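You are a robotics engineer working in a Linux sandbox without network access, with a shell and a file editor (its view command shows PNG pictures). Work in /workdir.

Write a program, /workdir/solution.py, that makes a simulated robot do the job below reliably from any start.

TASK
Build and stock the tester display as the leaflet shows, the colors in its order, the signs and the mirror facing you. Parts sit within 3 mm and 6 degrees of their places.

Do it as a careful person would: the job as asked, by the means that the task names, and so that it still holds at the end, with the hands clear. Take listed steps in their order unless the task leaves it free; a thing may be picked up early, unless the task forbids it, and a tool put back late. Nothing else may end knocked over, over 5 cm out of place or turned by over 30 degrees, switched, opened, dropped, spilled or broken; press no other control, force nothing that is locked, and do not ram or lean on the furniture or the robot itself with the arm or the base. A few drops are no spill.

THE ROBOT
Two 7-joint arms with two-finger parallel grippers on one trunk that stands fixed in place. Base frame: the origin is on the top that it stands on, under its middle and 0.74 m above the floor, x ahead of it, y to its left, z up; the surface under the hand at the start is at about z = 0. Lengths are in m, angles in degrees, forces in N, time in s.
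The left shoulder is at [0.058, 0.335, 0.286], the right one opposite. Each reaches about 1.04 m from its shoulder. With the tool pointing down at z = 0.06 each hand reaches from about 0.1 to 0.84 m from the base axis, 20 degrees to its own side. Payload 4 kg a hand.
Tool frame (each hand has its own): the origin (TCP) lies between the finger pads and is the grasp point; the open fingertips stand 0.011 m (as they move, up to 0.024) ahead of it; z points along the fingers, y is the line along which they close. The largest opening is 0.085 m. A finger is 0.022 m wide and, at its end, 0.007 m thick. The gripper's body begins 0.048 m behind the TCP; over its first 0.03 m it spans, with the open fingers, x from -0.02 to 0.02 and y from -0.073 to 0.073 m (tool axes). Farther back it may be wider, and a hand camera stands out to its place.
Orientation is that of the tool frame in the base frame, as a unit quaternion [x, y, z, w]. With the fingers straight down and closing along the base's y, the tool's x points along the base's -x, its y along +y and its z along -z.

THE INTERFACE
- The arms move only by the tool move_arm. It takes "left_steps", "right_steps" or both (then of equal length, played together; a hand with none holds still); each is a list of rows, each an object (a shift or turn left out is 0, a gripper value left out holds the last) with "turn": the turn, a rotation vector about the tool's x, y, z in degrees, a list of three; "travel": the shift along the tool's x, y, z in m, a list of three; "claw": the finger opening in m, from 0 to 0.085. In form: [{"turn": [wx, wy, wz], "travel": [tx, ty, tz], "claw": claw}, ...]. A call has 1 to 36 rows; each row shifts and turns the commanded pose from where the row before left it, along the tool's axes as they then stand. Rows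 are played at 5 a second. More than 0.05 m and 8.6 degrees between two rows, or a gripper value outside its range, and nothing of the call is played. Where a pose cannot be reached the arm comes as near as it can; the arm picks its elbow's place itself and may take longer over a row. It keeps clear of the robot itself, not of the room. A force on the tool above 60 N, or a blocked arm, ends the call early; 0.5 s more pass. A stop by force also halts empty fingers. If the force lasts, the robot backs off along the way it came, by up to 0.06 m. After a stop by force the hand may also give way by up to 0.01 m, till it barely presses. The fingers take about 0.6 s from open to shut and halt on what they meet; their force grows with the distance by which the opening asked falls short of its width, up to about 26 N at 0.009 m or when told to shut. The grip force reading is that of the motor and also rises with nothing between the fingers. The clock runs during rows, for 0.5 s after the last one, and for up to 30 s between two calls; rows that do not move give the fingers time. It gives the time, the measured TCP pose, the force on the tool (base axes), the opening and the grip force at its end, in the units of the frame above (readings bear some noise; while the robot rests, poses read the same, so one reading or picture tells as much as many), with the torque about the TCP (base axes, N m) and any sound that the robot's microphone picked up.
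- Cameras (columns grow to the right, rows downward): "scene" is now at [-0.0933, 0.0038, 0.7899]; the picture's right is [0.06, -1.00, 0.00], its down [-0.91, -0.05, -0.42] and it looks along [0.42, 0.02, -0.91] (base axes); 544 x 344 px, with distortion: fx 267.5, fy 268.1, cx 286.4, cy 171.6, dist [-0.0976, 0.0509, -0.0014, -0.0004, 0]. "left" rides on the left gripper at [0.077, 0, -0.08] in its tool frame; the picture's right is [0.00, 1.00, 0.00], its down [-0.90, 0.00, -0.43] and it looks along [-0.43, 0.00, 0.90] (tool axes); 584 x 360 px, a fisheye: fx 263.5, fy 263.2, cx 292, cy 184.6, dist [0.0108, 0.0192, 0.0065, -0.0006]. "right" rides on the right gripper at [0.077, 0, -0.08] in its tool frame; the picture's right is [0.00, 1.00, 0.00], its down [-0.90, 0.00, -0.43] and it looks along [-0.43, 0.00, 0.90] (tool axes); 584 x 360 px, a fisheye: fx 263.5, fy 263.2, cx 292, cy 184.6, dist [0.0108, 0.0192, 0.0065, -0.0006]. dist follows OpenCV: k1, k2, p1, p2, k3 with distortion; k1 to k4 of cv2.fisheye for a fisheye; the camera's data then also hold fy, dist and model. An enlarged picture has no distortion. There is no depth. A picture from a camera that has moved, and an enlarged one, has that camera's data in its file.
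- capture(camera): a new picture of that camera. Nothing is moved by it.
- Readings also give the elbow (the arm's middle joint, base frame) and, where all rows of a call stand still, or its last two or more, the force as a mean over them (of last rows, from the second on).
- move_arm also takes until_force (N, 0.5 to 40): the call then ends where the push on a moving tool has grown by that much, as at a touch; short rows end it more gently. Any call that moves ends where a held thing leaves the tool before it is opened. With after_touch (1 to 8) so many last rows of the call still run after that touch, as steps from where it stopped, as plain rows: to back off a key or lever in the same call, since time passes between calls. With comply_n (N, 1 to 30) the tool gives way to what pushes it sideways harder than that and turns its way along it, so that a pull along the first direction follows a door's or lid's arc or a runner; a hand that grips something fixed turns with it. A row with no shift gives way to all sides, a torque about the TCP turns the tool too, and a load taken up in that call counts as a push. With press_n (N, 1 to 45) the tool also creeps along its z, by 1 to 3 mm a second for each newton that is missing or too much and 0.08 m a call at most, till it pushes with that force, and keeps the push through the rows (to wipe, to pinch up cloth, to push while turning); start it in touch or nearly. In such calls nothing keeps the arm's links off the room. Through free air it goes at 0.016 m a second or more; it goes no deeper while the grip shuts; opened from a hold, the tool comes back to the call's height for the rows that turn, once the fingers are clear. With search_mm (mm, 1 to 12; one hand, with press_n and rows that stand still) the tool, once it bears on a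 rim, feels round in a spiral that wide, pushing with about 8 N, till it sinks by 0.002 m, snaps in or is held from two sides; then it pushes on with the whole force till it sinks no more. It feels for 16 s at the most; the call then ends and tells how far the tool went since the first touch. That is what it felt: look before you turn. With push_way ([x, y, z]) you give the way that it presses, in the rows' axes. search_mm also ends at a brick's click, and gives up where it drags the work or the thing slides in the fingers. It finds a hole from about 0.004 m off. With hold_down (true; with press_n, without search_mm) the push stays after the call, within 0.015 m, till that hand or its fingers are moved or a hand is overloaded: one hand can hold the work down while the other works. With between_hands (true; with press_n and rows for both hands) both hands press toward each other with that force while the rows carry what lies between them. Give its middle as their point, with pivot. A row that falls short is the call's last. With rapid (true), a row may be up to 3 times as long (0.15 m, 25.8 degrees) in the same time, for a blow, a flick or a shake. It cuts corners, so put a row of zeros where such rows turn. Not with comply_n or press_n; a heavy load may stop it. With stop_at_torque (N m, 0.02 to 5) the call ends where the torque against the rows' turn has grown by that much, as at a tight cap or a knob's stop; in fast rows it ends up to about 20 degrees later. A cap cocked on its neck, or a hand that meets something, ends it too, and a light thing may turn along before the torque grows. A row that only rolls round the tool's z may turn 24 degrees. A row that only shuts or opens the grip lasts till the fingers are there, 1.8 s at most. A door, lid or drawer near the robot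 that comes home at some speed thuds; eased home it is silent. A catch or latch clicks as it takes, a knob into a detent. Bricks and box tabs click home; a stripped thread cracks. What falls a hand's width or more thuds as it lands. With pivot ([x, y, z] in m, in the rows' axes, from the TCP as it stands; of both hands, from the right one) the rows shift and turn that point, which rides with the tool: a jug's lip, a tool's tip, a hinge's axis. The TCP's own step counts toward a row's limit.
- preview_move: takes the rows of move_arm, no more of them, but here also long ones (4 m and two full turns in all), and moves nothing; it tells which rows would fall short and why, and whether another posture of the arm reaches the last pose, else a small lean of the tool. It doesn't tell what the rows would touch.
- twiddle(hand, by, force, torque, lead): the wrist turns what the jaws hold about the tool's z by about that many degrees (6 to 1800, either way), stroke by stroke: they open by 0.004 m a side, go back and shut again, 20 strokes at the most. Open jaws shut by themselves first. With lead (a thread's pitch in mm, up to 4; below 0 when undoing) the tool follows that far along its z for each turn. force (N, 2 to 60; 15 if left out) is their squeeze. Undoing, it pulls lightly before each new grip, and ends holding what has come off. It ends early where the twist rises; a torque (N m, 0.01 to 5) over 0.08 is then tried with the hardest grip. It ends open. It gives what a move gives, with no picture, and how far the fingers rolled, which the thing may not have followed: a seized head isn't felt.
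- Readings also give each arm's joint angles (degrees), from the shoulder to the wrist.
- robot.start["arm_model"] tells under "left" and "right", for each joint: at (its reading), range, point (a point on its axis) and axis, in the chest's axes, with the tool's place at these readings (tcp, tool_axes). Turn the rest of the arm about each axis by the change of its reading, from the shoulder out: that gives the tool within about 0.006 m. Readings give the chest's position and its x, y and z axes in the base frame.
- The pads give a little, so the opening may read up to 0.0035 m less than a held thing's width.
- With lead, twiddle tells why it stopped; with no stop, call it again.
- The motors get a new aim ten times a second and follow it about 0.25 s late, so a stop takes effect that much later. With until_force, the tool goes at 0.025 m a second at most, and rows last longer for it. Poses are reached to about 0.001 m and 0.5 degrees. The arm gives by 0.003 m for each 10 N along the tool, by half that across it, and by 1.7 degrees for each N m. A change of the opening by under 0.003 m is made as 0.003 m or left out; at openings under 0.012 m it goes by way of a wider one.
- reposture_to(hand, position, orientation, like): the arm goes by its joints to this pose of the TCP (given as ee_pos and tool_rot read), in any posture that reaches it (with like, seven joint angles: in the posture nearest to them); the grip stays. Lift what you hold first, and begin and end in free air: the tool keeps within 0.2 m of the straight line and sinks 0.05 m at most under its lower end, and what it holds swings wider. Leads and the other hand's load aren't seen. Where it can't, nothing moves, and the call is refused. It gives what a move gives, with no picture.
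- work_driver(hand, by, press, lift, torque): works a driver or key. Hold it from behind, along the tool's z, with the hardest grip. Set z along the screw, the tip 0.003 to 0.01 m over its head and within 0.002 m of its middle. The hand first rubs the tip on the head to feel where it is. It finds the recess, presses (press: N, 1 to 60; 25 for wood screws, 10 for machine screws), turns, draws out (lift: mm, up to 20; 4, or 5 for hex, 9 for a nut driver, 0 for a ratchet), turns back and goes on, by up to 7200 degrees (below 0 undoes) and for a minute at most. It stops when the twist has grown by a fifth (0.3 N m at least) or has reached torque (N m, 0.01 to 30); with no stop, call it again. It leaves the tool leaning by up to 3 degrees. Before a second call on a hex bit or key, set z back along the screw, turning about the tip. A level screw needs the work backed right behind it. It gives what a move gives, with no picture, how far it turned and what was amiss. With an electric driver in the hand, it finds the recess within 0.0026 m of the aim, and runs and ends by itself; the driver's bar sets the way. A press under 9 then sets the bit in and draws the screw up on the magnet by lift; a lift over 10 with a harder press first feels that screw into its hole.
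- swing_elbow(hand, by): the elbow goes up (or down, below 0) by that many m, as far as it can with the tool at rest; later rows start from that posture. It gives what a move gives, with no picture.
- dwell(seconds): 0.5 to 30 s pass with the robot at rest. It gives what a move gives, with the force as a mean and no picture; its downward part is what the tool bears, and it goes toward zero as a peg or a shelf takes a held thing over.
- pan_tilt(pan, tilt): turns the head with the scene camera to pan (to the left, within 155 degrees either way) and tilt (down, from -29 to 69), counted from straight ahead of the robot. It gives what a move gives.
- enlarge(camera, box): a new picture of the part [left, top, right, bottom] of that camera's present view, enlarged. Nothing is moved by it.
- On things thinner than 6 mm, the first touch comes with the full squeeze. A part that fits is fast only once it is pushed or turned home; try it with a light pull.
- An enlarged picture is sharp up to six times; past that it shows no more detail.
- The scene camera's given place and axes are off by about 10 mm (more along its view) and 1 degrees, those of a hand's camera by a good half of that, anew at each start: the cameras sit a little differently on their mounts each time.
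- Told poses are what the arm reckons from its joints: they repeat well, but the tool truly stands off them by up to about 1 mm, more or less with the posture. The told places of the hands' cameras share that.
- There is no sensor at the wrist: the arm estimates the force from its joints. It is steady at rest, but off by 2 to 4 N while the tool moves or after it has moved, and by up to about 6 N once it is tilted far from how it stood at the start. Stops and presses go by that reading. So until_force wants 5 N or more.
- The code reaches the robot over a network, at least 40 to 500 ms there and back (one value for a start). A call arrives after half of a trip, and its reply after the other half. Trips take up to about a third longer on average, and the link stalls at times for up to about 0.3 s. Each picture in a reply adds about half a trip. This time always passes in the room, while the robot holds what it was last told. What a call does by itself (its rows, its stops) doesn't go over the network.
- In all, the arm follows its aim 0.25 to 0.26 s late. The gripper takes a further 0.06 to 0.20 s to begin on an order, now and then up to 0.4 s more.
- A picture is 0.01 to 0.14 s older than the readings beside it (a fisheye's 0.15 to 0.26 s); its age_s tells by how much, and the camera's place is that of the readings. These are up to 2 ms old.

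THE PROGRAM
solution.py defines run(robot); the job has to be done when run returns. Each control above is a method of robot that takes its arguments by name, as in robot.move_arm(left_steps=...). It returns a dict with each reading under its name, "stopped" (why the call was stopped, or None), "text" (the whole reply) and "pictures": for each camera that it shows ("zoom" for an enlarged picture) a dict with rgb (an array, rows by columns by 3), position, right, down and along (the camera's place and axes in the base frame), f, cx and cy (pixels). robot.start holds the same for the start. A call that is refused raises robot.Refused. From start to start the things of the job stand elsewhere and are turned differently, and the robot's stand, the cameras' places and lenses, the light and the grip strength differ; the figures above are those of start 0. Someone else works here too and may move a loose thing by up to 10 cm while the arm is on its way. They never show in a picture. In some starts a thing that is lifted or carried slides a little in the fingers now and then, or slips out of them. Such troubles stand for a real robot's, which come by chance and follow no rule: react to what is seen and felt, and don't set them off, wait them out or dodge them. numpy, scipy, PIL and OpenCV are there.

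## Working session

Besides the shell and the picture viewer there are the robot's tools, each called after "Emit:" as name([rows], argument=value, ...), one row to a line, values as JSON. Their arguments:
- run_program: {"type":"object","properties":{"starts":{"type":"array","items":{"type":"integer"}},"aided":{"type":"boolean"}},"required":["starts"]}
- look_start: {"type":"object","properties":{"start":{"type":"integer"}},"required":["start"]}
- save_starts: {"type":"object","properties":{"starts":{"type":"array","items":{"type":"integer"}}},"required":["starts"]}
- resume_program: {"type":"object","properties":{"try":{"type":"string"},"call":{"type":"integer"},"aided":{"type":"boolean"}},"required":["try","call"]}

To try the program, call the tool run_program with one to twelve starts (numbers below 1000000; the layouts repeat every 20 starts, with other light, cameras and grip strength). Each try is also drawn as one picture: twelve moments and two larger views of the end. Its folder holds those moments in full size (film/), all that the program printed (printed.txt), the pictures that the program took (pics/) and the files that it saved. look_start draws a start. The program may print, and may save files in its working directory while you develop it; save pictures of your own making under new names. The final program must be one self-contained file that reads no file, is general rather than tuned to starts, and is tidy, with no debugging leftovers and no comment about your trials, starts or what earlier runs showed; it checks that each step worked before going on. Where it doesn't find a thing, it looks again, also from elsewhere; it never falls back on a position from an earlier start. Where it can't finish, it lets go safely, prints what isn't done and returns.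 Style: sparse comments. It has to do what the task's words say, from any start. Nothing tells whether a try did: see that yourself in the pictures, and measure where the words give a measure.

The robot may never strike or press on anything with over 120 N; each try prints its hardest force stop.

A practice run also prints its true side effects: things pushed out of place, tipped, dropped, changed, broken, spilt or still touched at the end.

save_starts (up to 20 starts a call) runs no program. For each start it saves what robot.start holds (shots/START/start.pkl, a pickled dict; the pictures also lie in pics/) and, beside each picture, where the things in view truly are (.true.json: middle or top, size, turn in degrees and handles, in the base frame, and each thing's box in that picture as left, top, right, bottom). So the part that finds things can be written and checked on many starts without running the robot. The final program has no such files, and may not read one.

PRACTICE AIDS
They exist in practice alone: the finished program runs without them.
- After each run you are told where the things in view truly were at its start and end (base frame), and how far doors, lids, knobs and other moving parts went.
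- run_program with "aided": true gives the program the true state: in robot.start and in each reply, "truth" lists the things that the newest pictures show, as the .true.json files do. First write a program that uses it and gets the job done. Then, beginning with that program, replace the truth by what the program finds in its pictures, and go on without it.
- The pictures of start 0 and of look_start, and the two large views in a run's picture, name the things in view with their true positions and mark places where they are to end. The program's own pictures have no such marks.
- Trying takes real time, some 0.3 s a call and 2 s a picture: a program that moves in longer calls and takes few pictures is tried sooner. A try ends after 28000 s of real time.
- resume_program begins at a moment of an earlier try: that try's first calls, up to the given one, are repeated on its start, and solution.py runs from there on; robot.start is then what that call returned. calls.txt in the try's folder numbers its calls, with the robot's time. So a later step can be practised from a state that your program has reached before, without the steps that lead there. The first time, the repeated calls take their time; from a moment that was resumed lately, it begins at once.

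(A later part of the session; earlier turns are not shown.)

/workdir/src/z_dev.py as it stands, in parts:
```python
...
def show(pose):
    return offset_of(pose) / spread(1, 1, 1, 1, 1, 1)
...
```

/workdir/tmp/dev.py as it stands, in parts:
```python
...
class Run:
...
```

```bash
cd /workdir && cat tmp/w12.py tmp/x8.py tmp/dev.py src/z_dev.py build.sh; cat runs/046_start11008/notes.txt | head -80
```

```text
exec(open('/workdir/tmp/dev.py').read())
r=Run('045_start11008')
job=r.job(269); part=job.parts[1]
for c in range(224,262):
    n,k,rep=r.log[c]
    if n=='enlarge' and k['camera']=='scene':
        p=job.scene.picture(rep['pictures']['zoom'])
        pose,share=spot(p,part,(0.288,-0.28),0.2,job.things(part)); print(c,share,show(pose))

RESUME=('fake11008',82)
def resumed(job):
    for h in job.hands.values():
        h.mounts=[]; h.capture()
    side=job.parts[1]; left=job.hands['left']
    side.homes,side.pose,side.fell_at=[side.pose],None,left.pose[:2,3]
    job.persist(side)
    sign=job.parts[-2]
    ins=job.insert
    def once(hand,part):
        job.insert=ins
        raise Trouble('staged')
    job.insert=once
    job.persist(sign)
    job.clear_for(None)
import sys,pickle,glob,os,numpy as np,cv2
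sys.path.insert(0,'/workdir/tmp')
from lib import sheet
np.set_printoptions(precision=2,suppress=True,linewidth=200)
src=''.join(open(f'/workdir/src/{n}.py').read() for n in ('a_geom','b_parts','c_arm','c_look','d_job','z_dev'))
exec(compile(src,'solution','exec'),globals())
class Run:
    def __init__(s,name):
        d=f'/workdir/runs/{name}/'
        s.log,s.fits,s.states=(pickle.load(open(d+f+'.pkl','rb')) for f in ('log','fits','states'))
        s.cams=s.states[max(s.states)]['cams'] if s.states else None
    def now(s,call):
        now={}
        for n,k,r in s.log[:call+1]: now.update(r)
        return now
    def job(s,call,at=None):
        class R: Refused=RuntimeError; start={}
        st=s.states[max(c for c in s.states if c<=call)]
        job=_restore(R(),st); job.link.now=s.now(call if at is None else at); return job
    def pic(s,call):
        job=s.job(max(call,min(s.states)),call); n,k,r=s.log[call]
        cam={'scene':job.scene,**job.hands}[k['camera']]
        return job,cam,cam.picture(list(r['pictures'].values())[0])
    def fit(s,call): return [f for f in s.fits if f['call']==call][-1]
    def truth(s,call,name,near):
        ts=[t for t in s.log[call][2].get('truth',[]) if name in t['name']]
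        return min(ts,key=lambda t:np.linalg.norm(np.array(t['centre'])-near)) if ts else None
    def stage(s,name):
        """calls at which install / insert of a part began"""
        out=[]
        f=[p for p in ('notes.txt','printed.txt') if os.path.exists(s.dir+p)]
def overlay(p,members,scale=2):
    im=np.uint8(np.clip((np.clip(p.rgb,0,255)/255.)**.8*255,0,255)); im=cv2.resize(im,None,fx=scale,fy=scale,interpolation=cv2.INTER_CUBIC)
    for shape,pose,blockers in members:
        seen=inv(p.pose)@pose
        pts,found,normals,strength=p.find_edges(shape,seen,3,blockers)
        at=p.image_of(carry(seen,pts)); r=((at-found)*normals).sum(1)
        for (u,v),rr,s in zip(at,r,strength):
            cv2.circle(im,(int((scale*u+(scale-1)/2)*8),int((scale*v+(scale-1)/2)*8)),7*scale,(0,255,0) if abs(rr)<1.2 and s>1.5 else (255,0,0) if s>1.5 else (0,160,255),-1,cv2.LINE_AA,3)
    return im
def installs(run):
    """(part name, first call, last call)"""
    d=f'/workdir/runs/{run}/'; f=d+'notes.txt' if os.path.exists(d+'notes.txt') else d+'printed.txt'
    L=[(l.split("'")[1],int(l.split(' log ')[1].split()[0])) for l in open(f) if l.startswith('== install')]
    return [(n,a,b) for (n,a),(_,b) in zip(L,L[1:]+[(0,10**6)])]


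import pickle as _pickle
np.set_printoptions(precision=2, suppress=True, linewidth=200)
_NOTES = []
def note(*a):
    _NOTES.append(' '.join(map(str, a)))
def show(pose):
    return offset_of(pose) / spread(1, 1, 1, 1, 1, 1)
class _Spy:
    def __init__(s, robot):
        s._r, s.start, s.Refused, s.log = robot, robot.start, robot.Refused, [('start', {}, robot.start)]
    def __getattr__(s, name):
        def f(**k):
            r = getattr(s._r, name)(**k)
            s.log.append((name, k, r))
            for p in r.get('pictures', {}).values(): p['call'] = len(s.log) - 1
            if r.get('stopped'): note('   [%d] stopped:' % (len(s.log) - 1), r['stopped'][:70])
            if 'leant' in r['text']: note('   [%d] LEANT' % (len(s.log) - 1))
            snd = [l for l in r['text'].split('\n') if 'sound' in l or 'heard' in l or 'microphone' in l]
            if snd: note('   [%d]' % (len(s.log) - 1), snd)
            return r
        return f
_fits = []
_settle = settle_together
def settle_together(ps, members, pivot, sigma, reaches):
    got = _settle(ps, members, pivot, sigma, reaches)
    for p in ps:
        old = [f for f in _fits[-3:] if f['call'] == p.data.get('call')]
        if old and old[-1]['share'] >= got[1]: continue
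        marks = []
        for shape, pose, blockers in members:
            seen = inv(p.pose) @ got[0] @ pose
            pts, found, normals, strength = p.find_edges(shape, seen, 3, blockers)
            at = p.image_of(carry(seen, pts))
            marks.append(np.c_[at, ((at - found) * normals).sum(1), strength])
        _fits[-3:] = [f for f in _fits[-3:] if f['call'] != p.data.get('call')]
        _fits.append(dict(call=p.data.get('call'), marks=np.vstack(marks), before=members[0][1], after=got[0] @ members[0][1], share=got[1],
                          correction=inv(p.told) @ p.pose, tool=[b[1] for b in p.blockers]))
    return got
_states = {}
_paint = Round.paint
def _p(s, hue, rivals): s.hue = hue; _paint(s, hue, rivals)
Round.paint = _p
def _state(job):
    cams = [job.scene, *job.hands.values()]
    return dict(parts=[{k: copy.deepcopy(v) for k, v in vars(p).items() if k not in ('shape', 'mask', 'outline')} for p in (job.plinth, *job.parts)],
                cams=[dict(correction=c.correction, balance=c.balance, mounts=getattr(c, 'mounts', [])[-9:],
                           lens={**c.lens, 'rgb': c.lens['rgb'].shape}) for c in cams],
                trays=[p for _, p in job.trays], spans=[h.span for h in job.hands.values()],
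                held=[(job.parts.index(h.held) if h.held else None, h.hold) for h in job.hands.values()])
def _restore(spy, st):
    spy.start = dict(st['now'], **spy.start)
    spy.start['pictures'] = {n: {**c['lens'], 'rgb': np.full(c['lens']['rgb'], 99, np.uint8)} for n, c in zip(('scene', 'left', 'right'), st['cams'])}
    job = Job(spy)
    for p, d in zip((job.plinth, *job.parts), st['parts']):
        vars(p).update(d)
        if 'homes' not in d: p.homes = [] if d['home'] is None else [d['home']]
        if 'hue' in d: p.paint(d['hue'], [e['hue'] for e in st['parts'] if 'hue' in e and e['name'][:3] == d['name'][:3]])
    for c, d in zip([job.scene, *job.hands.values()], st['cams']):
        c.correction, c.balance, c.mounts = d['correction'], d['balance'], d['mounts']
    for h, (i, hold) in zip(job.hands.values(), st['held']):
        h.held, h.hold = (None if i is None else job.parts[i]), hold
    job.trays = list(zip((PANEL_TRAY, TESTER_TRAY), st.get('trays', [])))
    if not job.trays:
        ps = [p.pose if not p.fitted else p.homes[0] for p in (*job.parts[:2], job.parts[-1])]
        if all(p is not None for p in ps): job.trays = [(PANEL_TRAY, between(*ps[:2], 0.5)), (TESTER_TRAY, ps[2])]
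    for h, s in zip(job.hands.values(), st.get('spans', [])): h.span = s
    return job
def _marked(name):
    inner = getattr(Job, name)
    def outer(job, *a):
        n = len(job.link.robot.log) - 1
        _states[n + _BASE[0]] = dict(_state(job), now={k: v for k, v in job.link.now.items() if k not in ('pictures', 'truth')})
        note('==' if name == 'persist' else '  --', name.replace('persist', 'install'), [x.name for x in a if hasattr(x, 'name')], 'after call', n + _BASE[0], 'log', n, 'wall %d cpu %d sim %d' % (_time.time() - _T0, _time.process_time(), job.link.now['time']))
        return inner(job, *a)
    setattr(Job, name, outer)
import time as _time
_T0, _BASE = _time.time(), [0]
for _n in ('persist', 'insert'): _marked(_n)
_run = run
def run(robot):
    spy = _Spy(robot)
    try:
        if 'RESUME' in globals():
            _BASE[0] = RESUME[1]
            job = _restore(spy, _pickle.load(open('/workdir/runs/%s/states.pkl' % RESUME[0], 'rb'))[RESUME[1]])
            resumed(job) if 'resumed' in globals() else job.build()
        else:
            _run(spy)
    finally:
        print('END wall %d cpu %d' % (_time.time() - _T0, _time.process_time()))
        open('notes.txt', 'w').write('\n'.join(_NOTES) + '\n')
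        _pickle.dump(spy.log, open('log.pkl', 'wb'))
        _pickle.dump(_fits, open('fits.pkl', 'wb'))
        _pickle.dump(_states, open('states.pkl', 'wb'))
#!/bin/sh
cd /workdir && cat src/a_geom.py src/b_parts.py src/c_arm.py src/c_look.py src/d_job.py $1 src/z_dev.py > solution.py && python -m pyflakes solution.py 2>/dev/null; python -c "import ast;ast.parse(open('/workdir/solution.py').read())"
== install ['right side'] after call 84 log 2 wall 10 cpu 0 sim 146
  display 0.83 [0.99 1.01 0.   0.   0.   0.  ]
   [7] ['heard: thud']
  reposture right [ -82.8  -13.6 -110.3   99.2  -13.    76.4  155.3] [290.07 -20.83 297.51  95.93 137.   -12.63]
  tray 0.0 [ 0.  0. -0. -0. -0. -0.]
  tray 0.76 [-1.6  -0.41 -0.18 -0.   -0.01 -0.09]
  sought 0.0 [ 400.82 -220.92   48.29] lean 66.5 [-0.2  0.9  0.4]
  found tester 4 0.94 [ 281.64 -274.15    3.96   -0.02    0.04    0.  ]
  found tester 2 0.89 [ 279.95 -222.04    3.88   -0.02    0.01    0.  ]
  found pot 3 0.83 [  31.18 -193.92    3.56   -0.01    0.02   -0.  ]
  found header sign 1.0 [ 402.04 -295.83    4.     -0.04    0.02    3.27]
  found mirror 0.83 [ 344.64 -357.22    3.85   -0.      0.07    1.71]
  found tester 3 0.9 [ 285.68 -377.37    3.76    0.02   -0.06   -0.  ]
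  found tester 1 0.93 [ 283.82 -325.35    3.87   -0.01   -0.01   -0.  ]
  found pot 1 1.0 [ 217.7  -301.62    4.26   -0.01   -0.01    0.  ]
  found pot 2 0.96 [ 220.15 -373.67    4.26   -0.      0.     -0.  ]
  found pot tier 0.89 [334.71 394.89   4.84   0.05   0.02 -98.86]
  found tester tier 1.0 [321.88 312.88   5.2    0.03   0.04 -98.84]
  glimpse 1.0 [ 471.99 -250.24   40.03]
  tray 0.0 [ 0.  0. -0. -0. -0. -0.]
  tray 0.75 [ 0.94  0.52 -0.6   0.   -0.01 -0.03]
  sought 0.76 [ 403.86 -321.06   51.33] lean 117.1 [ 0.05 -0.89 -0.46]
TROUBLE the right side is out of reach
  display 0.83 [0.99 1.01 0.   0.   0.   0.  ]
  tray 0.0 [ 0.  0. -0. -0. -0. -0.]
  tray 0.86 [ 0.45 -0.47 -0.38 -0.   -0.02 -0.04]
  sought 0.82 [ 403.79 -319.52   50.79] lean 115.7 [ 0.03 -0.9  -0.43]
  reposture right [-48.3  55.6 -90.8  74.   37.4 106.4 106.8] [ 360.   -450.    320.     90.    155.88   -0.  ]
TROUBLE the right side is out of reach
  display 0.83 [0.99 1.01 0.   0.   0.   0.  ]
  tray 0.0 [ 0.  0. -0. -0. -0. -0.]
  tray 0.89 [ 0.05  0.37 -0.25  0.   -0.01 -0.01]
  sought 0.8 [ 403.61 -319.55   51.96] lean 117.2 [ 0.04 -0.89 -0.46]
TROUBLE the right side is out of reach
  display 0.83 [0.99 1.01 0.   0.   0.   0.  ]
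  tray 0.0 [ 0.  0. -0. -0. -0. -0.]
  tray 0.89 [ 0.1  -0.07 -0.25 -0.   -0.01 -0.03]
  sought 0.77 [ 403.55 -318.93   52.2 ] lean 117.2 [ 0.03 -0.89 -0.46]
TROUBLE the right side is out of reach
  display 0.83 [0.99 1.01 0.   0.   0.   0.  ]
  tray 0.0 [ 0.  0. -0. -0. -0. -0.]
  tray 0.88 [-0.18 -0.08 -0.18  0.   -0.01 -0.  ]
  sought 0.82 [ 403.68 -319.3    51.17] lean 118.0 [ 0.04 -0.88 -0.47]
TROUBLE the right side is out of reach
== install ['small sign'] after call 195 log 113 wall 1617 cpu 1232 sim 643
  grip right yaw 3 0 lean 0 0 w 0.07 [-3.    0.   17.33] [-17.  39. -51. 135.  61.  34. 101.] [ 34.  43. -46. 119.  49.  40.  67.]
  look 0 0.84 [ 340.7  -241.22    4.32    0.02    0.12    1.76]
  look 0 0.98 [ 340.59 -241.67    4.8     0.02    0.25    1.91]
  look 0 0.99 [ 340.66 -241.58    4.61   -0.      0.13    1.91]
  width 69.9 [-18.1  40.2 -49.6 133.5  61.4  34.  101.3]
  hold 0.89 [-0.04  0.35  0.49 -0.58 -0.38 -0.28]
TROUBLE staged
  hold 0.91 [ 0.08  0.08 -0.11  0.18 -0.02  0.18]
  line [ 0.26  0.06  0.02  0.05 -0.17  0.11] [0 0 0 0 1 0] 0.15
  line [ 0.03 -0.04  0.08  0.07  0.75 -0.01] [0 0 0 0 0 0] 0.04
   [134] stopped: stopped in row 23 (right hand): the force on the tool changed by as mu
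  down 6.0 [-0.38 -0.35 -0.22  0.19  0.75 -0.01] [0.3 0.9 0.4]
  set down [-0.38 -0.35 -0.22  0.19  0.75 -0.01]
  display 0.83 [0.99 1.01 0.   0.   0.   0.  ]
  found pot tier 0.9 [336.92 394.11   4.84   0.18  -0.08 -99.16]
  found tester tier 1.0 [323.63 312.18   5.     0.21  -0.07 -99.14]
  found header sign 1.0 [ 401.76 -295.33    4.15    0.05   -0.02    2.01]
  found mirror 0.84 [ 343.67 -357.29    3.95    0.01    0.03    1.19]
  found tester 4 0.88 [ 280.83 -273.06    3.98   -0.01    0.01   -0.  ]
  found tester 3 0.94 [ 284.1  -376.82    3.89   -0.02    0.02    0.  ]
  found tester 2 0.92 [ 279.28 -221.48    3.99   -0.01    0.      0.  ]
  found tester 1 0.87 [ 282.88 -325.5     3.95   -0.01    0.     -0.  ]
  found pot 1 0.99 [ 217.02 -301.67    3.92   -0.01   -0.01   -0.  ]
  found pot 2 0.97 [ 219.5  -373.68    3.91   -0.01   -0.01   -0.  ]
  found small sign 0.64 [ 336.07 -240.6     3.87    0.01   -0.01    2.8 ]
  grip right yaw 3 0 lean 0 0 w 0.07 [-3.    0.   17.33] [-17.  39. -51. 135.  61.  34. 100.] [ 34.  43. -46. 119.  49.  40.  67.]
  look 0 0.85 [ 340.2  -241.48    4.39   -0.02    0.14    1.64]
  look 0 0.98 [ 339.74 -241.97    5.08   -0.01    0.28    1.83]
  look 0 0.98 [ 339.96 -241.91    4.79   -0.06    0.16    1.84]
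  width 69.9 [-16.3  39.  -46.9 133.6  59.9  32.3 102.6]
  hold 0.88 [-0.39  0.2   0.49 -0.39 -0.27 -0.21]
  -- insert ['right', 'small sign'] after call 236 log 154 wall 1734 cpu 1242 sim 742
  hold 0.96 [ 0.35  0.12 -0.31  0.34 -0.15  0.26]
  sight 0.82 [ 0.36 -0.45  0.19 -0.11 -0.   -0.08]
  line [ 0.16 -0.38 -0.36 -0.01  0.08  0.13] [0 0 0 1 0 0] 0.24
```

```bash
cd /workdir && cat src/a_geom.py
```

```text
"""Builds and stocks the tester display.

Parts are found by fitting their outlines to enlarged pictures. Each one is measured again
in the hand, set over its place, eased in under a force limit, and checked afterwards.
"""
import contextlib
import copy
import dataclasses
import functools
import heapq
import itertools

import cv2
import numpy as np
from numpy.linalg import inv
from scipy.ndimage import gaussian_filter1d, map_coordinates
from scipy.optimize import least_squares
from scipy.spatial.transform import Rotation

MM = 0.001
DEG = np.pi / 180
X, Y, Z = np.eye(3)


# ---------------------------------------------------------------- poses (4 x 4)

def frame(position=(0, 0, 0), rotation=None):
    pose = np.eye(4)
    pose[:3, 3] = position
    if rotation is not None:
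        pose[:3, :3] = rotation
    return pose


def shift(x=0.0, y=0.0, z=0.0):
    return frame((x, y, z))


def turn(axis, degrees):
    return frame(rotation=Rotation.from_rotvec(np.multiply(axis, degrees * DEG)).as_matrix())


def nudge(six):
    return frame(six[:3], Rotation.from_rotvec(six[3:6]).as_matrix())


def offset_of(pose):
    return np.r_[pose[:3, 3], Rotation.from_matrix(pose[:3, :3]).as_rotvec()]


def carry(pose, points):
    return np.asarray(points) @ pose[:3, :3].T + pose[:3, 3]


def unit(v):
    return v / (np.linalg.norm(v, axis=-1, keepdims=True) + 1e-12)


def angle_gap(a, b):
    return np.abs((np.subtract(a, b) + 180) % 360 - 180)


def heading(pose):
    return np.arctan2(pose[1, 0], pose[0, 0]) / DEG


def lean(pose):
    return np.arccos(np.clip(pose[2, 2], -1, 1)) / DEG


def toppled(pose):
    return lean(pose) > 5


def level(pose):
    return frame(pose[:3, 3]) @ turn(Z, heading(pose))


def corners(low, high):
    return np.array(list(itertools.product(*zip(low, high))), float)


# ---------------------------------------------------------------- shapes

def rectangle(x0, x1, y0, y1):
    return np.array([[x0, y0], [x1, y0], [x1, y1], [x0, y1]], float)


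def circle(radius, x=0.0, y=0.0, sides=48):
    a = np.arange(sides) * 2 * np.pi / sides
    return np.c_[x + radius * np.cos(a), y + radius * np.sin(a)]


class Shape:
    """Convex solids, seen by their outline, and rims, seen as the border of a bright face."""

    def __init__(self, cue=None, spacing=2 * MM):
        self.cue, self.spacing = cue, spacing
        self.solids = []
        self.boxes = []
        self.edges = np.zeros((0, 14))   # point, tangent, two face normals, rounding, is a rim

    def _edge(self, a, b, first, second, rounding, rim):
        length = np.linalg.norm(b - a)
        count = max(1, int(length / self.spacing), min(4, int(length / MM)))
        points = a + np.outer((np.arange(count) + 0.5) / count, b - a)
        rest = np.tile(np.r_[unit(b - a), first, second, rounding, rim], (count, 1))
        self.edges = np.vstack([self.edges, np.c_[points, rest]])

    def prism(self, outline, low, high, pose=np.eye(4), rounding=0.0, drawn=True):
        """Adds a solid; outline, low and high are in mm."""
        outline, low, high, rounding = outline * MM, low * MM, high * MM, rounding * MM
        axis = pose[:3, 2]
        under, over = (carry(pose, np.c_[outline, np.full(len(outline), z)]) for z in (low, high))
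        walls = unit(np.cross(np.roll(under, -1, 0) - under, axis))
        normals = np.vstack([walls, -axis, axis])
        anchors = np.vstack([under, under[0], over[0]])
        self.solids.append(np.c_[normals, (normals * anchors).sum(1)])
        both = np.vstack([under, over])
        self.boxes.append((both.min(0), both.max(0)))
        if drawn:
            before = np.roll(walls, 1, 0)
            inset = rounding * (walls + before) / (1 + (walls * before).sum(1, keepdims=True))
            under, over = under - inset + rounding * axis, over - inset - rounding * axis
            for i in range(len(outline)):
                j = (i + 1) % len(outline)
                self._edge(under[i], under[j], walls[i], -axis, rounding, 0)
                self._edge(over[i], over[j], walls[i], axis, rounding, 0)
                self._edge(under[i], over[i], walls[i], before[i], rounding, 0)
        return self

    def box(self, x0, x1, y0, y1, z0, z1, **more):
        return self.prism(rectangle(x0, x1, y0, y1), z0, z1, **more)

    def rim(self, outline, z, hole=True, pose=np.eye(4)):
        points = carry(pose, np.c_[outline, np.full(len(outline), z)] * MM)
        axis = pose[:3, 2]
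        for a, b in zip(points, np.roll(points, -1, 0)):
            outward = unit(np.cross(b - a, axis))
            self._edge(a, b, axis, -outward if hole else outward, 0, 1)
        return self

    def line(self, a, b, face, outward):
        """Adds one stretch of a face's border."""
        self._edge(np.multiply(a, MM), np.multiply(b, MM), face, outward, 0, 1)
        return self

    def band(self, outline, low, high):
        """Adds the borders of a stripe round a solid."""
        for z, inward in ((low, Z), (high, -Z)):
            points = np.c_[outline, np.full(len(outline), z)] * MM
            for a, b in zip(points, np.roll(points, -1, 0)):
                self._edge(a, b, unit(np.cross(b - a, Z)), inward, 0, 1)
        return self

    def only(self, chosen):
        """The same shape, seen only by some of its edge points."""
        less = copy.copy(self)
        less.edges = self.edges[chosen]
        return less

    def above(self, z):
        return self.only(self.edges[:, 2] >= z)

    def starkest(self, eye):
        """Leaves out the rims with a wall in view below them, whose foot could pass for the rim."""
        e = self.edges
        return self.only((e[:, 13] == 0) | ((e[:, 9:12] * unit(eye - e[:, :3])).sum(1) < 0.02))

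    @property
    def hull(self):
        return np.vstack([corners(*box) for box in self.boxes])

    def skin(self):
        """Points all over the boxes around the solids."""
        clouds = []
        for low, high in self.boxes:
            lines = [np.linspace(a, b, int((b - a) / (9 * MM)) + 2) for a, b in zip(low, high)]
            grid = np.array(list(itertools.product(*lines)))
            clouds.append(grid[((grid == low) | (grid == high)).any(1)])
        return np.vstack(clouds)

    def gap_to(self, points):
        return min(np.maximum(low - points, points - high).max(1).min(initial=1.0)
                   for low, high in self.boxes)

    def crossed(self, eye, points, reach):
        """Which rays from eye through points meet a solid before reach times their length."""
        rays = points - eye
        hit = np.zeros(len(points), bool)
        for planes in self.solids:
            slope = rays @ planes[:, :3].T
            slope[np.abs(slope) < 1e-12] = 1e-12
            t = (planes[:, 3] - planes[:, :3] @ eye) / slope
            enter = np.where(slope < 0, t, 0).max(1)
            leave = np.where(slope > 0, t, np.inf).min(1)
            hit |= (enter < leave) & (enter < reach)
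        return hit

    def seen_from(self, eye):
        """Visible edge points with their tangents and the way out of the part."""
        e = self.edges
        rim = e[:, 13] > 0
        sight = unit(eye - e[:, :3])
        first, second = (e[:, 6:9] * sight).sum(1), (e[:, 9:12] * sight).sum(1)
        keep = np.where(rim, first > 0.15, first * second < 0)
        e, rim, sight = e[keep], rim[keep], sight[keep]
        out = unit(np.cross(e[:, 3:6], sight))
        away = np.where(rim[:, None], e[:, 9:12], e[:, 6:9] + e[:, 9:12])
        out *= np.sign((out * away).sum(1))[:, None]
        points = e[:, :3] + out * e[:, 12:13]
        hidden = np.where(rim, self.crossed(eye, points, 0.995),
                          self.crossed(eye, points + out * 0.6 * MM, np.inf))
        return points[~hidden], e[~hidden, 3:6], out[~hidden]


# ---------------------------------------------------------------- pictures

class Picture:
    """One picture; told is the camera's pose as given, pose the corrected one."""

    def __init__(self, data, correction=np.eye(4), balance=1.0, blockers=()):
        self.data = data
        self.rgb = (data['rgb'] * balance).astype(np.float32)
        axes = np.c_[data['right'], data['down'], data['along']]
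        self.told = frame(data['position'], Rotation.from_matrix(axes).as_matrix())
        self.pose = self.told @ correction
        self.blockers = list(blockers)
        self._cues = {}

    def cue(self, rule):
        if rule not in self._cues:
            self._cues[rule] = rule(self.rgb).astype(np.float32)
        return self._cues[rule]

    def image_of(self, points):
        """Pixels of points given in the camera's frame."""
        d = self.data
        x, y, z = np.moveaxis(points, -1, 0)
        if d.get('model') == 'fisheye':
            r = np.hypot(x, y) + 1e-12
            angle = np.arctan2(r, z)
            scale = angle * np.polyval([*d['dist'][::-1], 1], np.minimum(angle, 1.6) ** 2) / r
            a, b = x * scale, y * scale
        else:
            z = np.maximum(z, 1e-4)
            a, b = x / z, y / z
            if d.get('model') == 'radial':
                k1, k2, p1, p2, k3 = d['dist']
                r2 = a * a + b * b
                scale = np.polyval([k3, k2, k1, 1], r2)
                a, b = (a * scale + 2 * p1 * a * b + p2 * (r2 + 2 * a * a),
                        b * scale + 2 * p2 * a * b + p1 * (r2 + 2 * b * b))
        return np.stack([d['f'] * a + d['cx'], d.get('fy', d['f']) * b + d['cy']], -1)

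    def pixels(self, points):
        return self.image_of(carry(inv(self.pose), points))

    def inside(self, pixels, margin=0):
        height, width = self.rgb.shape[:2]
        return ((pixels >= margin) & (pixels <= (width - 1 - margin, height - 1 - margin))).all(-1)

    def sample(self, image, pixels, order=1):
        return map_coordinates(image, [pixels[..., 1], pixels[..., 0]], order=order, mode='nearest')

    def outline(self, shape, seen_as, blockers=()):
        """Edge points of a shape posed as seen_as in the camera, their pixels and normals."""
        eye = inv(seen_as)[:3, 3]
        points, tangents, out = shape.seen_from(eye)
        in_camera = carry(seen_as, points)
        keep = in_camera[:, 2] > 0.01
        for other, pose in [*self.blockers, *blockers]:
            to_other = inv(pose) @ self.pose
            keep &= ~other.crossed(to_other[:3, 3], carry(to_other, in_camera), 0.995)
        points, tangents, out = points[keep], tangents[keep], out[keep]
        at, ahead, beside = (self.image_of(carry(seen_as, points + d * 1e-4))
                             for d in (0, tangents, out))
        along = unit(ahead - at)
        normals = np.c_[-along[:, 1], along[:, 0]]
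        normals *= np.sign((normals * (beside - at)).sum(1))[:, None]
        clear = np.linalg.norm(ahead - at, axis=1) > 0.04 * np.linalg.norm(beside - at, axis=1)
        return points[clear], at[clear], normals[clear]

    def find_edges(self, shape, seen_as, reach, blockers=()):
        """For each edge point, the clearest fall of the shape's cue within reach pixels."""
        points, at, normals = self.outline(shape, seen_as, blockers)
        keep = self.inside(at, 5)
        points, at, normals = points[keep], at[keep], normals[keep]
        if not len(points):
            return points, at, normals, np.zeros(0)
        steps = np.arange(-reach - 3, reach + 3.01, 0.5)
        line = at[:, None] + steps[None, :, None] * normals[:, None]
        along = np.c_[-normals[:, 1], normals[:, 0]][:, None]
        cue = self.cue(shape.cue)
        profile = np.mean([self.sample(cue, line + k * along) for k in (-2, -1, 0, 1, 2)], 0)
        fall = -2 * gaussian_filter1d(profile, 1.8, axis=1, order=1, mode='nearest')
        middle = fall[:, 1:-1]
        peak = (middle >= fall[:, :-2]) & (middle > fall[:, 2:]) & (np.abs(steps[1:-1]) <= reach)
        merit = np.where(peak, middle * np.exp(-0.5 * (steps[1:-1] / reach) ** 2), 0)
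        best = merit.argmax(1) + 1
        rows = np.arange(len(points))
        left, top, right = (fall[rows, best + k] for k in (-1, 0, 1))
        fine = np.clip((left - right) / np.minimum(left - 2 * top + right, -1e-9) / 2, -0.5, 0.5)
        found = at + (steps[best] + 0.5 * fine)[:, None] * normals
        return points, found, normals, np.where(merit.max(1) > 0, top, 0)


# ---------------------------------------------------------------- fitting

EDGE_FLOOR = 1.5


def fit(terms, spread, reaches):
    """Finds the parameters that lay shapes on their edges in the pictures.

    A term is (picture, shape, parameters -> the shape's pose in that camera, what may hide it);
    spread is how far each parameter may lie from zero. Gives them and the share of the edges met.
    """
    spread = np.asarray(spread, float)
    x = np.zeros(len(spread))
    share = 0.0
    for reach in reaches:
        matches = [picture.find_edges(shape, posed(x), reach, blockers)
                   for picture, shape, posed, blockers in terms]

        def misses(values):
            return [((picture.image_of(carry(posed(values), points)) - found) * normals).sum(1)
                    for (picture, _, posed, _), (points, found, normals, _) in zip(terms, matches)]

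        strength = np.concatenate([m[3] for m in matches])
        trust = np.clip(strength / EDGE_FLOOR - 0.7, 0, 1)
        miss = np.concatenate(misses(x))
        slopes = np.stack([(np.concatenate(misses(x + step)) - miss) / 1e-3
                           for step in np.diag(spread * 1e-3)], 1)
        step = np.zeros(len(x))
        for width in np.geomspace(reach, max(reach / 6, 0.5), 6):
            weight = 0.5 * trust / (1 + ((miss + slopes @ step) / width) ** 2) ** 2
            normal = slopes.T @ (slopes * weight[:, None]) + np.eye(len(x))
            step = -np.linalg.solve(normal, slopes.T @ (weight * miss) + x / spread)
        x = x + step * spread
        met = (np.abs(np.concatenate(misses(x))) < 1.2) & (strength > EDGE_FLOOR)
        share = float(met.sum() / max(len(met), 30))
    return x, share


def patch(span, step):
    """Level offsets that cover a square."""
    line = np.arange(-span, span + step / 2, step)
    return np.array([(dx, dy, 0) for dx in line for dy in line])


def spun(pose, angles):
    return [frame(pose[:3, 3]) @ turn(Z, a) @ frame(rotation=pose[:3, :3]) for a in angles]


def sweep(picture, shape, poses, offsets, step, blockers=(), allowed=None, crop=False, grain=0.1):
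    """The pose, moved by one of the offsets, that best suits the picture, and a score up to 1.
    One outline serves for the offsets within a square of side grain."""
    to_camera = inv(picture.pose)
    middle = carry(to_camera @ poses[0], shape.hull.mean(0))
    blur = max(1.0, 0.6 * step * picture.data['f'] / max(middle[2], 0.05))
    rise_y, rise_x = np.gradient(cv2.GaussianBlur(picture.cue(shape.cue), (0, 0), blur) * blur)

    def scores(points, normals, offsets):
        at = picture.pixels(points + offsets[:, None])
        inside = picture.inside(at)
        col, row = np.moveaxis(np.rint(at * inside[..., None]).astype(int), -1, 0)
        gx, gy = rise_x[row, col], rise_y[row, col]
        size = np.hypot(gx, gy) + 1e-6
        agreement = np.maximum(-(gx * normals[:, 0] + gy * normals[:, 1]) / size, 0)
        return (inside * agreement ** 4 * size / (size + EDGE_FLOOR)).mean(1)

    best = (0.0, poses[0])
    for pose in poses:
        left = offsets if allowed is None else offsets[allowed(pose, offsets)]
        cells = np.rint(left / grain).astype(int)
        for cell in np.unique(cells, axis=0):
            tried = left[(cells == cell).all(1)]
            there = frame(tried.mean(0)) @ pose
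            points, at, normals = picture.outline(shape, to_camera @ there, blockers)
            if crop:
                points, normals = points[picture.inside(at)], normals[picture.inside(at)]
            if len(points) < 12:
                continue
            for count, kept in ((32, 60), (160, 1)):
                some = np.linspace(0, len(points) - 1, min(len(points), count)).astype(int)
                score = scores(carry(pose, points[some]), normals[some], tried)
                tried = tried[np.argsort(-score)[:kept]]
            if score.max() > best[0]:
                best = (float(score.max()), frame(tried[0]) @ pose)
    return best[1], best[0]
```

```bash
cd /workdir && cat src/b_parts.py; cat runs/046_start11008/calls.txt | sed -n 80,130p | cut -c1-150
```

```text
# ---------------------------------------------------------------- colours

def bright(rgb):
    return rgb.mean(2)


def dark(rgb):
    return -16 * np.sqrt(rgb.mean(2) + 4)


def warm(rgb):
    return rgb[..., 0] - rgb[..., 2]


def magenta(rgb):
    return rgb[..., 0] / 2 + rgb[..., 2] / 2 - rgb[..., 1]


def palest(rgb):
    return rgb.min(2)


def tint(hue):
    """A cue that is high on this hue and low on grey and on wood."""
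    def way(h):
        return unit(np.cos((h - np.array([0, 120, 240])) * DEG))
    weights = unit(way(hue) - 0.6 * max(0, way(hue) @ way(WOOD_HUE)) * way(WOOD_HUE))
    return lambda rgb: rgb @ weights


def hsv(rgb):
    return cv2.cvtColor(np.float32(rgb) / 255, cv2.COLOR_RGB2HSV)


def coloured(hue, leeway, least, most=1.0, rivals=()):
    def mask(rgb):
        h, s, v = np.moveaxis(hsv(cv2.blur(rgb, (3, 3))), -1, 0)
        limit = functools.reduce(np.minimum, (angle_gap(h, rival) for rival in rivals), leeway)
        return (angle_gap(h, hue) <= limit) & (s > least) & (s <= most) & (v > 0.1)
    return mask


def whitish(rgb):
    _, s, v = np.moveaxis(hsv(cv2.blur(rgb, (3, 3))), -1, 0)
    return (s < 0.15) & (v > 0.6 * np.percentile(v, 90))


def white_balance(rgb):
    pixels = rgb.reshape(-1, 3).astype(float) + 1
    pixels = pixels[(np.ptp(pixels, axis=1) < 0.3 * pixels.max(1)) & (pixels.max(1) < 250)]
    grey = np.median(pixels[pixels.sum(1) >= np.percentile(pixels.sum(1), 60)], 0)
    return grey.mean() / grey


# ---------------------------------------------------------------- the kit
# Each part's frame has its origin under its middle and, in the display, the plinth's axes:
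# x to the back, y to the left, z up. Shapes are in mm.

WOOD_HUE, PANEL_HUE = 35, 328
TRAY_FLOOR, HIGHEST_LEDGE = 4 * MM, 110 * MM
TESTER_WELLS = (74, 38, -38, -74)
POT_WELLS = (60, 0, -60)
STEP_X, SIDE_Y = 29, 105


def fingertip(opening):
    """How far the fingertips stand ahead of the TCP."""
    swing = np.arcsin(opening / 0.1143 - 0.103)
    return 0.024 + 0.05715 * (np.cos(swing) - np.cos(0.103))


def tray(x0, x1, y0, y1, holders):
    """A tray's rim and its holders, each given by its middle, half sizes and height."""
    shape = Shape(bright, 3 * MM)
    for wall in ((x0, x0 + 6, y0, y1), (x1 - 6, x1, y0, y1), (x0, x1, y0, y0 + 6), (x0, x1, y1 - 6, y1)):
        shape.box(*wall, 0, 8, drawn=False)
    for x, y, dx, dy, height in holders:
        sides = x - dx, x + dx, y - dy, y + dy
        shape.box(*sides, 0, height - 0.1, drawn=False).rim(rectangle(*sides), height, hole=False)
    return shape


PANEL_TRAY = tray(-135, 135, -40, 210, [(-64, 0, 48, 12, 14), (64, 0, 48, 12, 14)])
TESTER_TRAY = tray(-230, 40, -125, 125, [(0, 0, 12, 88, 45), (-60, 55, 10, 41.5, 12),
                                         (-60, -60, 14, 14, 22), (-120, 0, 17, 95, 16)])


@dataclasses.dataclass(eq=False)
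class Grip:
    pose: np.ndarray                # of the hand, in the part's frame
    width: float
    opening: float
    awkward: float


class Part:
    """A part, its seat in the plinth's frame, and where it was last seen."""

    hand = 'right'                  # the hand that is tried first
    stands_on = ('plinth',)
    play = 0.5 * MM                 # clearance on each side in its seat
    sunk = 0.0                      # how deep it stands in its holder on the tray
    headings = range(-30, 31, 3)    # how it may be turned as it waits
    spins = (0,)                    # turns about its z that leave it the same
    wobble = (0.3, 0.3, 1.5)        # how far it may be off its expected turn, in degrees
    slack = (4, 0.3, 4, 0.3, 4, 0.3)   # how it may lie in the fingers, in mm and degrees
    slides, swings = (0, 2, 4, 6, 8, 10, 13), (0,)   # where to start the search for that
    yaws, rolls = (0, 180), (0,)    # ways to take it; at yaw 0 the fingers close along y
    tips = (0, 10, -10, 20, -20, 30, -30, 45, -45)
    along = (0,)                    # where else along its y it may be taken, in mm
    mask = None                     # its colour
    holder = None                   # lacking a colour: where it waits, from the header sign
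    marks = np.zeros((0, 3))        # points on it that have this colour
    extra = ()                      # further shapes that mark it
    headroom = 2.5 * MM             # over its seat's rim while it is lined up
    aside = (0, 0)                  # where it is held while the hand looks at its seat
    details = ()                    # spots on it that need a closer look
    guides = ()                     # shapes on its carrier to go by where it hides the others
    stands_free = False             # whether it may be set down without a holder
    lying = ()                      # turns from upright that lay it flat
    pinches = ()                    # (axis, width, point) in mm to take it by when it has toppled

    def __init__(self, name, x, y, z):
        self.name = name
        self.seat = shift(x * MM, y * MM, z * MM)
        self.pose = None
        self.homes = []             # where it was taken from, each time
        self.fell_at = None
        self.fitted = False
        self.barred = []            # places of the wrist from which it could not be taken

    @property
    def shapes(self):
        return (self.shape, *self.extra)

    @property
    def middle(self):
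        return (self.shape.hull.min(0) + self.shape.hull.max(0)) / 2

    @property
    def undisturbed(self):
        """Whether it was never taken, or seems to stand again where it was taken from."""
        return all(self.pose is not None and not toppled(home)
                   and np.linalg.norm(carry(self.pose, self.middle) - carry(home, self.middle)) < 15 * MM
                   for home in self.homes[-1:])

    def landmarks(self, eye):
        """The shapes to measure it by, from this point in the base frame."""
        return self.shapes

    @property
    def showing(self):
        """The shapes that show while it stands in a holder, the most telling one first."""
        return tuple(shape.above(self.sunk) for shape in self.shapes)

    def resting(self, turned):
        """Its pose when it is turned so and rests on the origin."""
        lowest = carry(turned, self.shape.hull)[:, 2].min()
        return shift(*-carry(turned, self.middle)[:2], -lowest) @ turned

    def tumbles(self):
        """Groups of ways that it may have come to lie; one without pinches is sought near upright."""
        if not self.pinches:
            for tilt in range(-30, 31, 6):
                yield spun(self.resting(turn(X, tilt)), np.mean(self.headings) + np.arange(-88, 89, 4))
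            return
        for tilt, half in itertools.product(range(0, 181, 15), (0, 180)):
            for spin in np.arange(0, 360 / len(self.spins), 15 / max(np.sin(tilt * DEG), 0.01)):
                ways = spun(turn(Y, tilt) @ turn(Z, spin), range(half, half + 180, 10))
                yield [self.resting(way) for way in ways]

    def grips(self):
        """Grips on the upright part. The pads bear at touch, and their tips reach past it;
        a positive tip leans the hand away from its camera."""
        back = fingertip(self.width) - self.past
        for along, (rank, yaw), roll, tip in itertools.product(self.along, enumerate(self.yaws),
                                                               self.rolls, self.tips):
            pose = frame(self.touch + along * MM * Y) @ turn(Z, yaw) @ turn(X, roll) @ turn(Y, 180 + tip)
            yield Grip(pose @ shift(z=-back), self.width, min(self.width + self.room, 0.085),
                       abs(along) / 2 + rank + abs(roll) / 10 + max(tip / 10, -tip / 7))

    def rescue_grips(self, lying):
        """Grips from above on the part as it lies, down to ones with just a corner of the pads."""
        for (axis, width, point), sign, tip in itertools.product(self.pinches, (1, -1), range(0, 360, 15)):
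            across = np.roll(axis, 1)
            axes = np.c_[across, sign * axis, sign * np.cross(across, axis)]
            hand = frame(np.multiply(point, MM), axes) @ turn(Y, tip)
            spins = [spin for spin in self.spins[:12:3] if (lying @ turn(Z, spin) @ hand)[2, 2] < -0.55]
            for aside, past in itertools.product((0, 5, -5, 11, -11), (12, 8, 5, 3, 1.5)) if spins else ():
                pose = hand @ shift(aside * MM, 0, past * MM - fingertip(width * MM))
                own = carry(inv(pose), self.shape.skin)
                if min(gripper(width + 1).gap_to(own), WRIST.gap_to(own)) > 0:
                    yield from (Grip(turn(Z, spin) @ pose, width * MM, min((width + 9) * MM, 0.085),
                                     abs(aside) / 5 + 20 / past + 4 * bool(spin)) for spin in spins)


class Plinth(Part):
    shape = Shape(warm, 4 * MM).box(-80, 80, -130, 130, 0, 22).box(60, 78, -91, 91, 10, 48)
    slots = (Shape(bright).box(60, 78, -91, 91, 10, 47.5, drawn=False)
             .rim(rectangle(-40.5, 40.5, SIDE_Y - 3.5, SIDE_Y + 3.5), 22)
             .rim(rectangle(-40.5, 40.5, -SIDE_Y - 3.5, -SIDE_Y + 3.5), 22)
             .rim(rectangle(-70.2, -65.8, -35.5, 35.5), 22)
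             .rim(rectangle(66.5, 71.5, -80.3, 80.3), 48))
    edge = (Shape(warm, 1.5 * MM).box(-80, 80, -130, 130, 0, 21.6, rounding=1)
            .box(60, 78, -91, 91, 10, 48, drawn=False))
    mouth = Shape(bright, 1 * MM).rim(rectangle(-70.2, -65.8, -35.5, 35.5), 22)
    throat = Shape(bright).rim(circle(2.4, 69, 78.1, 96), 46).only(slice(10, 28))
    mask = staticmethod(coloured(WOOD_HUE, 12, 0.22, 0.65))
    marks = np.array([(x, y, 22) for x in (-50, 0, 40) for y in (-80, 0, 80)]) * MM

    def landmarks(self, eye):
        return (self.slots.starkest(carry(inv(self.pose), eye)),)


class Side(Part):
    hand = 'left'
    sunk = 15 * MM
    width, room, depth = 55 * MM, 14 * MM, 14 * MM
    touch, past, yaws = (28.5 * MM, 0, 60 * MM), 10 * MM, (90, -90)
    slack = (3, 0.4, 3, 0.3, 3, 1)
    lying = (turn(Y, 90) @ turn(Z, 90), turn(Y, 90) @ turn(Z, -90))
    pinches = ((X, 55, (28.5, 0, 60)), (X, 55, (28.5, 0, 45)), (X, 80, (0, 0, 7)),
               (Z, 72, (5, 0, 36)), (Z, 44, (-29, 0, 22)), (Z, 58, (53, 0, 43)),
               (Y, 6, (28, 0, 60)), (Y, 6, (44, 0, 35)), (Y, 6, (-44, 0, 23)), (Y, 6, (0, 0, 12)))
    feet = np.array([(-40, 0, 0), (40, 0, 0)]) * MM
    mask = staticmethod(coloured(PANEL_HUE, 16, 0.3, 0.75))
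    marks = np.array([(15, 0, 40), (45, 0, 40), (28, 0, 65), (-29, 0, 30), (-48, 0, 25)]) * MM
    shape = (Shape(magenta, 1.5 * MM)
             .box(-56, 4, -3, 3, 14, 32, rounding=0.4).box(1, 56, -3, 3, 14, 72, rounding=0.4)
             .box(-40, -18, -3, 3, 27, 44, rounding=1).box(18, 40, -3, 3, 67, 84, rounding=1)
             .box(-40, 40, -3, 3, 0, 17, rounding=0.5))


class Tier(Part):
    hand = 'left'
    stands_on = ('left side', 'right side')
    headings = range(-120, -59, 2)
    spins = (0, 180)
    play = 0.8 * MM
    width, room, depth = 52 * MM, 14 * MM, 12 * MM
    touch, past, yaws = (0, 0, 10 * MM), 7 * MM, (90, -90)
    along = (0, 30, -30, 60, -60)
    slack = (4, 0.5, 3, 0.7, 4, 0.3)
    feet = np.array([(0, -SIDE_Y, 0), (0, SIDE_Y, 0)]) * MM
    mask = staticmethod(whitish)
    marks = np.array([(x, y, 16) for x in (-21, 21) for y in (-92, -30, 30, 92)]) * MM

    def __init__(self, name, x, z, wells):
        super().__init__(name, x, 0, z)
        self.shape = Shape(bright, 1.5 * MM).box(-26, 26, -118, 118, 0, 15.9, drawn=False)
        self.shape.rim(rectangle(-25.9, 25.9, -117.9, 117.9), 16, hole=False)
        for outline in [rectangle(-11.8, 11.8, y - 3.8, y + 3.8) for y in (-SIDE_Y, SIDE_Y)] + wells:
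            self.shape.rim(outline, 16)


class Mirror(Part):
    stands_on = ('tester tier',)
    sunk, holder = 22 * MM, (-60 * MM, -60 * MM, 0)
    width, room, depth = 48 * MM, 20 * MM, 12 * MM
    touch, past = (0, 0, 54 * MM), 15 * MM
    yaws, rolls, tips = (0,), (0, 15, -15, 25, -25, 35, -35), (0, 10, -10)
    slack = (3, 0.4, 3, 4, 4, 3)
    feet = np.array([(0, -5, 0), (0, 5, 0)]) * MM
    face = shift(z=54 * MM) @ turn(Y, -90)
    shape = (Shape(dark, 1 * MM).prism(circle(24), -4, 4, face, rounding=0.3)
             .box(-5, 5, -5, 5, 0, 32, rounding=0.3))
    extra = (Shape(dark, 1 * MM).rim(circle(23.9), 4, False, face).rim(circle(21.55), 4, True, face),)


class Round(Part):
    headings = (0,)
    spins = tuple(range(0, 360, 15))
    wobble = (0.3, 0.3, 0.01)
    stands_free = True
    lying = (turn(Y, 90),)
    feet = np.zeros((1, 3))

    def paint(self, hue, rivals):
        """Gives it its hue; rivals are those of the others of its kind."""
        self.mask = coloured(hue, 28, 0.33, rivals=rivals)
        self.outline = circle(self.width / 2 / MM - 0.03, sides=64)
        self.shape = Shape(tint(hue), 1 * MM)
        self.shape.prism(self.outline, self.taper, self.height, rounding=self.rounding)


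class Tester(Round):
    stands_on = ('tester tier',)
    sunk = 16 * MM
    width, room, depth = 20 * MM, 18 * MM, 12 * MM
    touch, past, yaws = (0, 0, 66 * MM), 14 * MM, (-90, 90, 0, 180)
    taper, height, rounding = 2.5, 78, 1.0
    slack = (4, 0.3, 4, 0.4, 4, 0.01)
    pinches = (*((Y, 20, (0, 0, z)) for z in (62, 45, 28, 12)), (Z, 78, (0, 0, 39)))
    marks = np.array([(0, 0, 62), (0, 0, 69), (0, 0, 76)]) * MM

    def paint(self, hue, rivals):
        super().paint(hue, rivals)
        self.shape.band(self.outline, 51.4, 55.3)


class Pot(Round):
    stands_on = ('pot tier',)
    play = 0.6 * MM
    width, room, depth = 40 * MM, 22 * MM, 12 * MM
    touch, past, yaws = (0, 0, 25 * MM), 8 * MM, (0, 15, -15, 180, 30, -30)
    tips = (*Part.tips, 5, -5, 15, -15, 25, -25, 37, -37, 60, -60)
    taper, height, rounding = 0, 32, 1.6
    slack = (4, 0.3, 4, 0.7, 4, 0.01)
    pinches = ((Y, 40, (0, 0, 22)), (Y, 40, (0, 0, 12)), (Z, 32, (0, 0, 16)))
    marks = np.c_[circle(15.5, sides=6), np.full(6, 32)] * MM
    extra = (Shape(palest, 1 * MM).rim(circle(11), 32, hole=False),)


class SmallSign(Part):
    sunk, holder = 12 * MM, (-60 * MM, 55 * MM, 0)
    width, room, depth = 70 * MM, 14 * MM, 14 * MM
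    touch, past, yaws = (-3 * MM, 0, 32 * MM), 10 * MM, (0,)
    slack = (3, 0.4, 3, 1, 4, 3)
    swings = (0, -3, 3, -6, 6)
    guides = (Plinth.mouth,)
    details = (corners((-8, -38, -14), (8, 38, 0)) * MM,)
    feet = np.array([(0, -35, 0), (0, 35, 0)]) * MM
    shape = Shape(dark, 1.5 * MM).box(-1.9, 1.9, -34.6, 34.6, 0.2, 41.8, rounding=0.4)
    face = frame((-2 * MM, 0, 0), np.c_[-Y, Z, -X])
    letter_t = np.array([(-27.2, 33.85), (-27.2, 32.25), (-24.05, 32.25), (-24.05, 23.85),
                         (-22, 23.85), (-22, 32.25), (-18.8, 32.25), (-18.8, 33.85)])
    letter_e = np.array([(18.2, 33.85), (18.2, 23.85), (26.2, 23.85), (26.2, 25.45), (20.3, 25.45),
                         (20.3, 28.1), (25.5, 28.1), (25.5, 29.75), (20.3, 29.75), (20.3, 32.25),
                         (25.9, 32.25), (25.9, 33.85)])
    extra = (Shape(bright, 0.7 * MM).box(-1.9, 2, -35, 35, 0, 42, drawn=False)
             .rim(letter_t, 0, False, face).rim(letter_e, 0, False, face),)

    @property
    def showing(self):
        return super().showing[::-1]


class Header(Part):
    sunk = 48 * MM
    width, room, depth = 4 * MM, 20 * MM, 40 * MM
    touch, past, yaws = (0, 20 * MM, 190 * MM), 18 * MM, (-90,)
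    tips = (-10, 0, 10)
    wobble = (0.2, 0.2, 1.5)
    slack = (0.3, 1, 5, 0.3, 2, 0.3)
    slides, swings = (0, 7, -7), (0, *np.arange(-6, 6.1, 0.8))
    guides = (Plinth.edge, Plinth.throat)
    aside, headroom = (18 * MM, 0), 8 * MM
    details = (corners((0, 60, 0), (0, 90, 80)) * MM,)
    feet = np.array([(0, -80, 0), (0, 80, 0)]) * MM
    mask = staticmethod(coloured(PANEL_HUE, 22, 0.15))
    marks = np.array([(0, y, z) for y in (-60, 0, 60) for z in (65, 95)]) * MM
    shape = Shape(magenta, 3 * MM).box(-2, 2, -80, 80, 0, 210, rounding=0.4)
    extra = (Shape(magenta, 0.1 * MM).line((-1.2, 80, 0), (1.2, 80, 0), Z, Y),)


def kit():
    """The parts in the leaflet's order."""
    tester_wells = [circle(10.55, 0, y) for y in TESTER_WELLS] + [rectangle(-5.5, 5.5, -5.5, 5.5)]
    return [Side('left side', 0, SIDE_Y, 8), Side('right side', 0, -SIDE_Y, 8),
            Tier('pot tier', -STEP_X, 40, [circle(20.6, 0, y) for y in POT_WELLS]),
            Tier('tester tier', STEP_X, 80, tester_wells),
            Mirror('mirror', STEP_X, 0, 84),
            *[Tester(f'tester {i + 1}', STEP_X, y, 84) for i, y in enumerate(TESTER_WELLS)][::-1],
            *[Pot(f'pot {i + 1}', -STEP_X, y, 44) for i, y in enumerate(POT_WELLS)],
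            SmallSign('small sign', -68, 0, 8), Header('header sign', 69, 0, 8)]


80 141.2 s enlarge
81 141.8 s preview_move
82 146.7 s move_arm
83 146.9 s capture
84 147.1 s capture
85 147.3 s preview_move
86 152.2 s move_arm
87 152.2 s enlarge
88 154.3 s move_arm
89 155.9 s move_arm
90 156.1 s preview_move
91 159.2 s move_arm
92 159.2 s enlarge
93 159.4 s preview_move
94 160.6 s move_arm
95 167.7 s reposture_to
96 170.7 s move_arm
97 170.8 s enlarge
98 171.0 s preview_move
99 175.6 s move_arm
100 175.7 s enlarge
101 205.8 s preview_move
102 210.5 s move_arm
103 210.6 s preview_move
104 215.2 s move_arm
105 215.3 s enlarge
106 219.6 s preview_move
107 222.6 s move_arm
108 222.9 s enlarge
109 226.4 s preview_move
110 229.4 s move_arm
111 229.5 s preview_move
112 234.1 s move_arm
113 234.2 s enlarge
114 238.9 s preview_move
115 241.9 s move_arm
116 242.0 s enlarge
117 245.8 s preview_move
118 248.8 s move_arm
119 248.9 s enlarge
120 280.1 s move_arm
121 281.4 s move_arm
122 281.5 s preview_move
123 284.5 s move_arm
124 284.6 s enlarge
125 284.8 s preview_move
126 289.4 s move_arm
127 289.5 s enlarge
128 289.7 s preview_move
129 294.3 s move_arm
130 294.4 s enlarge
```

```bash
cd /workdir && cat > tmp/w13.py <<'EOF'
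exec(open('/workdir/tmp/dev.py').read())
r=Run('046_start11008')
print(sorted(r.states))
for c,(n,k,rep) in enumerate(r.log[:60]):
    if n=='enlarge': print(c,k['camera'],end='; ')
job=r.job(195,0); part=job.parts[1]
print([ (p.name,None if p.pose is None else show(p.pose).round()) for p in job.parts])
pickle.dump(0,open('/dev/null','wb'))
EOF
python tmp/w13.py
```

```text
[84, 195, 236]
5 scene; 10 right; 15 right; 18 right; 23 right; 26 right; 31 left; 34 left; 37 scene; 42 right; 45 right; 48 right; 51 scene; 52 scene; 57 right; [('left side', array([288., 115.,   8.,   0.,   0.,  -0.])), ('right side', array([ 402., -282.,   71.,   91.,  -88.,   55.])), ('pot tier', array([335., 395.,   5.,   0.,   0., -99.])), ('tester tier', array([322., 313.,   5.,   0.,   0., -99.])), ('mirror', array([ 345., -357.,    4.,   -0.,    0.,    2.])), ('tester 4', array([ 282., -274.,    4.,   -0.,    0.,    0.])), ('tester 3', array([ 286., -377.,    4.,    0.,   -0.,   -0.])), ('tester 2', array([ 280., -222.,    4.,   -0.,    0.,    0.])), ('tester 1', array([ 284., -325.,    4.,   -0.,   -0.,   -0.])), ('pot 1', array([ 218., -302.,    4.,   -0.,   -0.,    0.])), ('pot 2', array([ 220., -374.,    4.,   -0.,    0.,   -0.])), ('pot 3', array([  31., -194.,    4.,   -0.,    0.,   -0.])), ('small sign', array([ 338., -239.,    4.,    0.,   -0.,    3.])), ('header sign', array([ 402., -296.,    4.,   -0.,    0.,    3.]))]
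```

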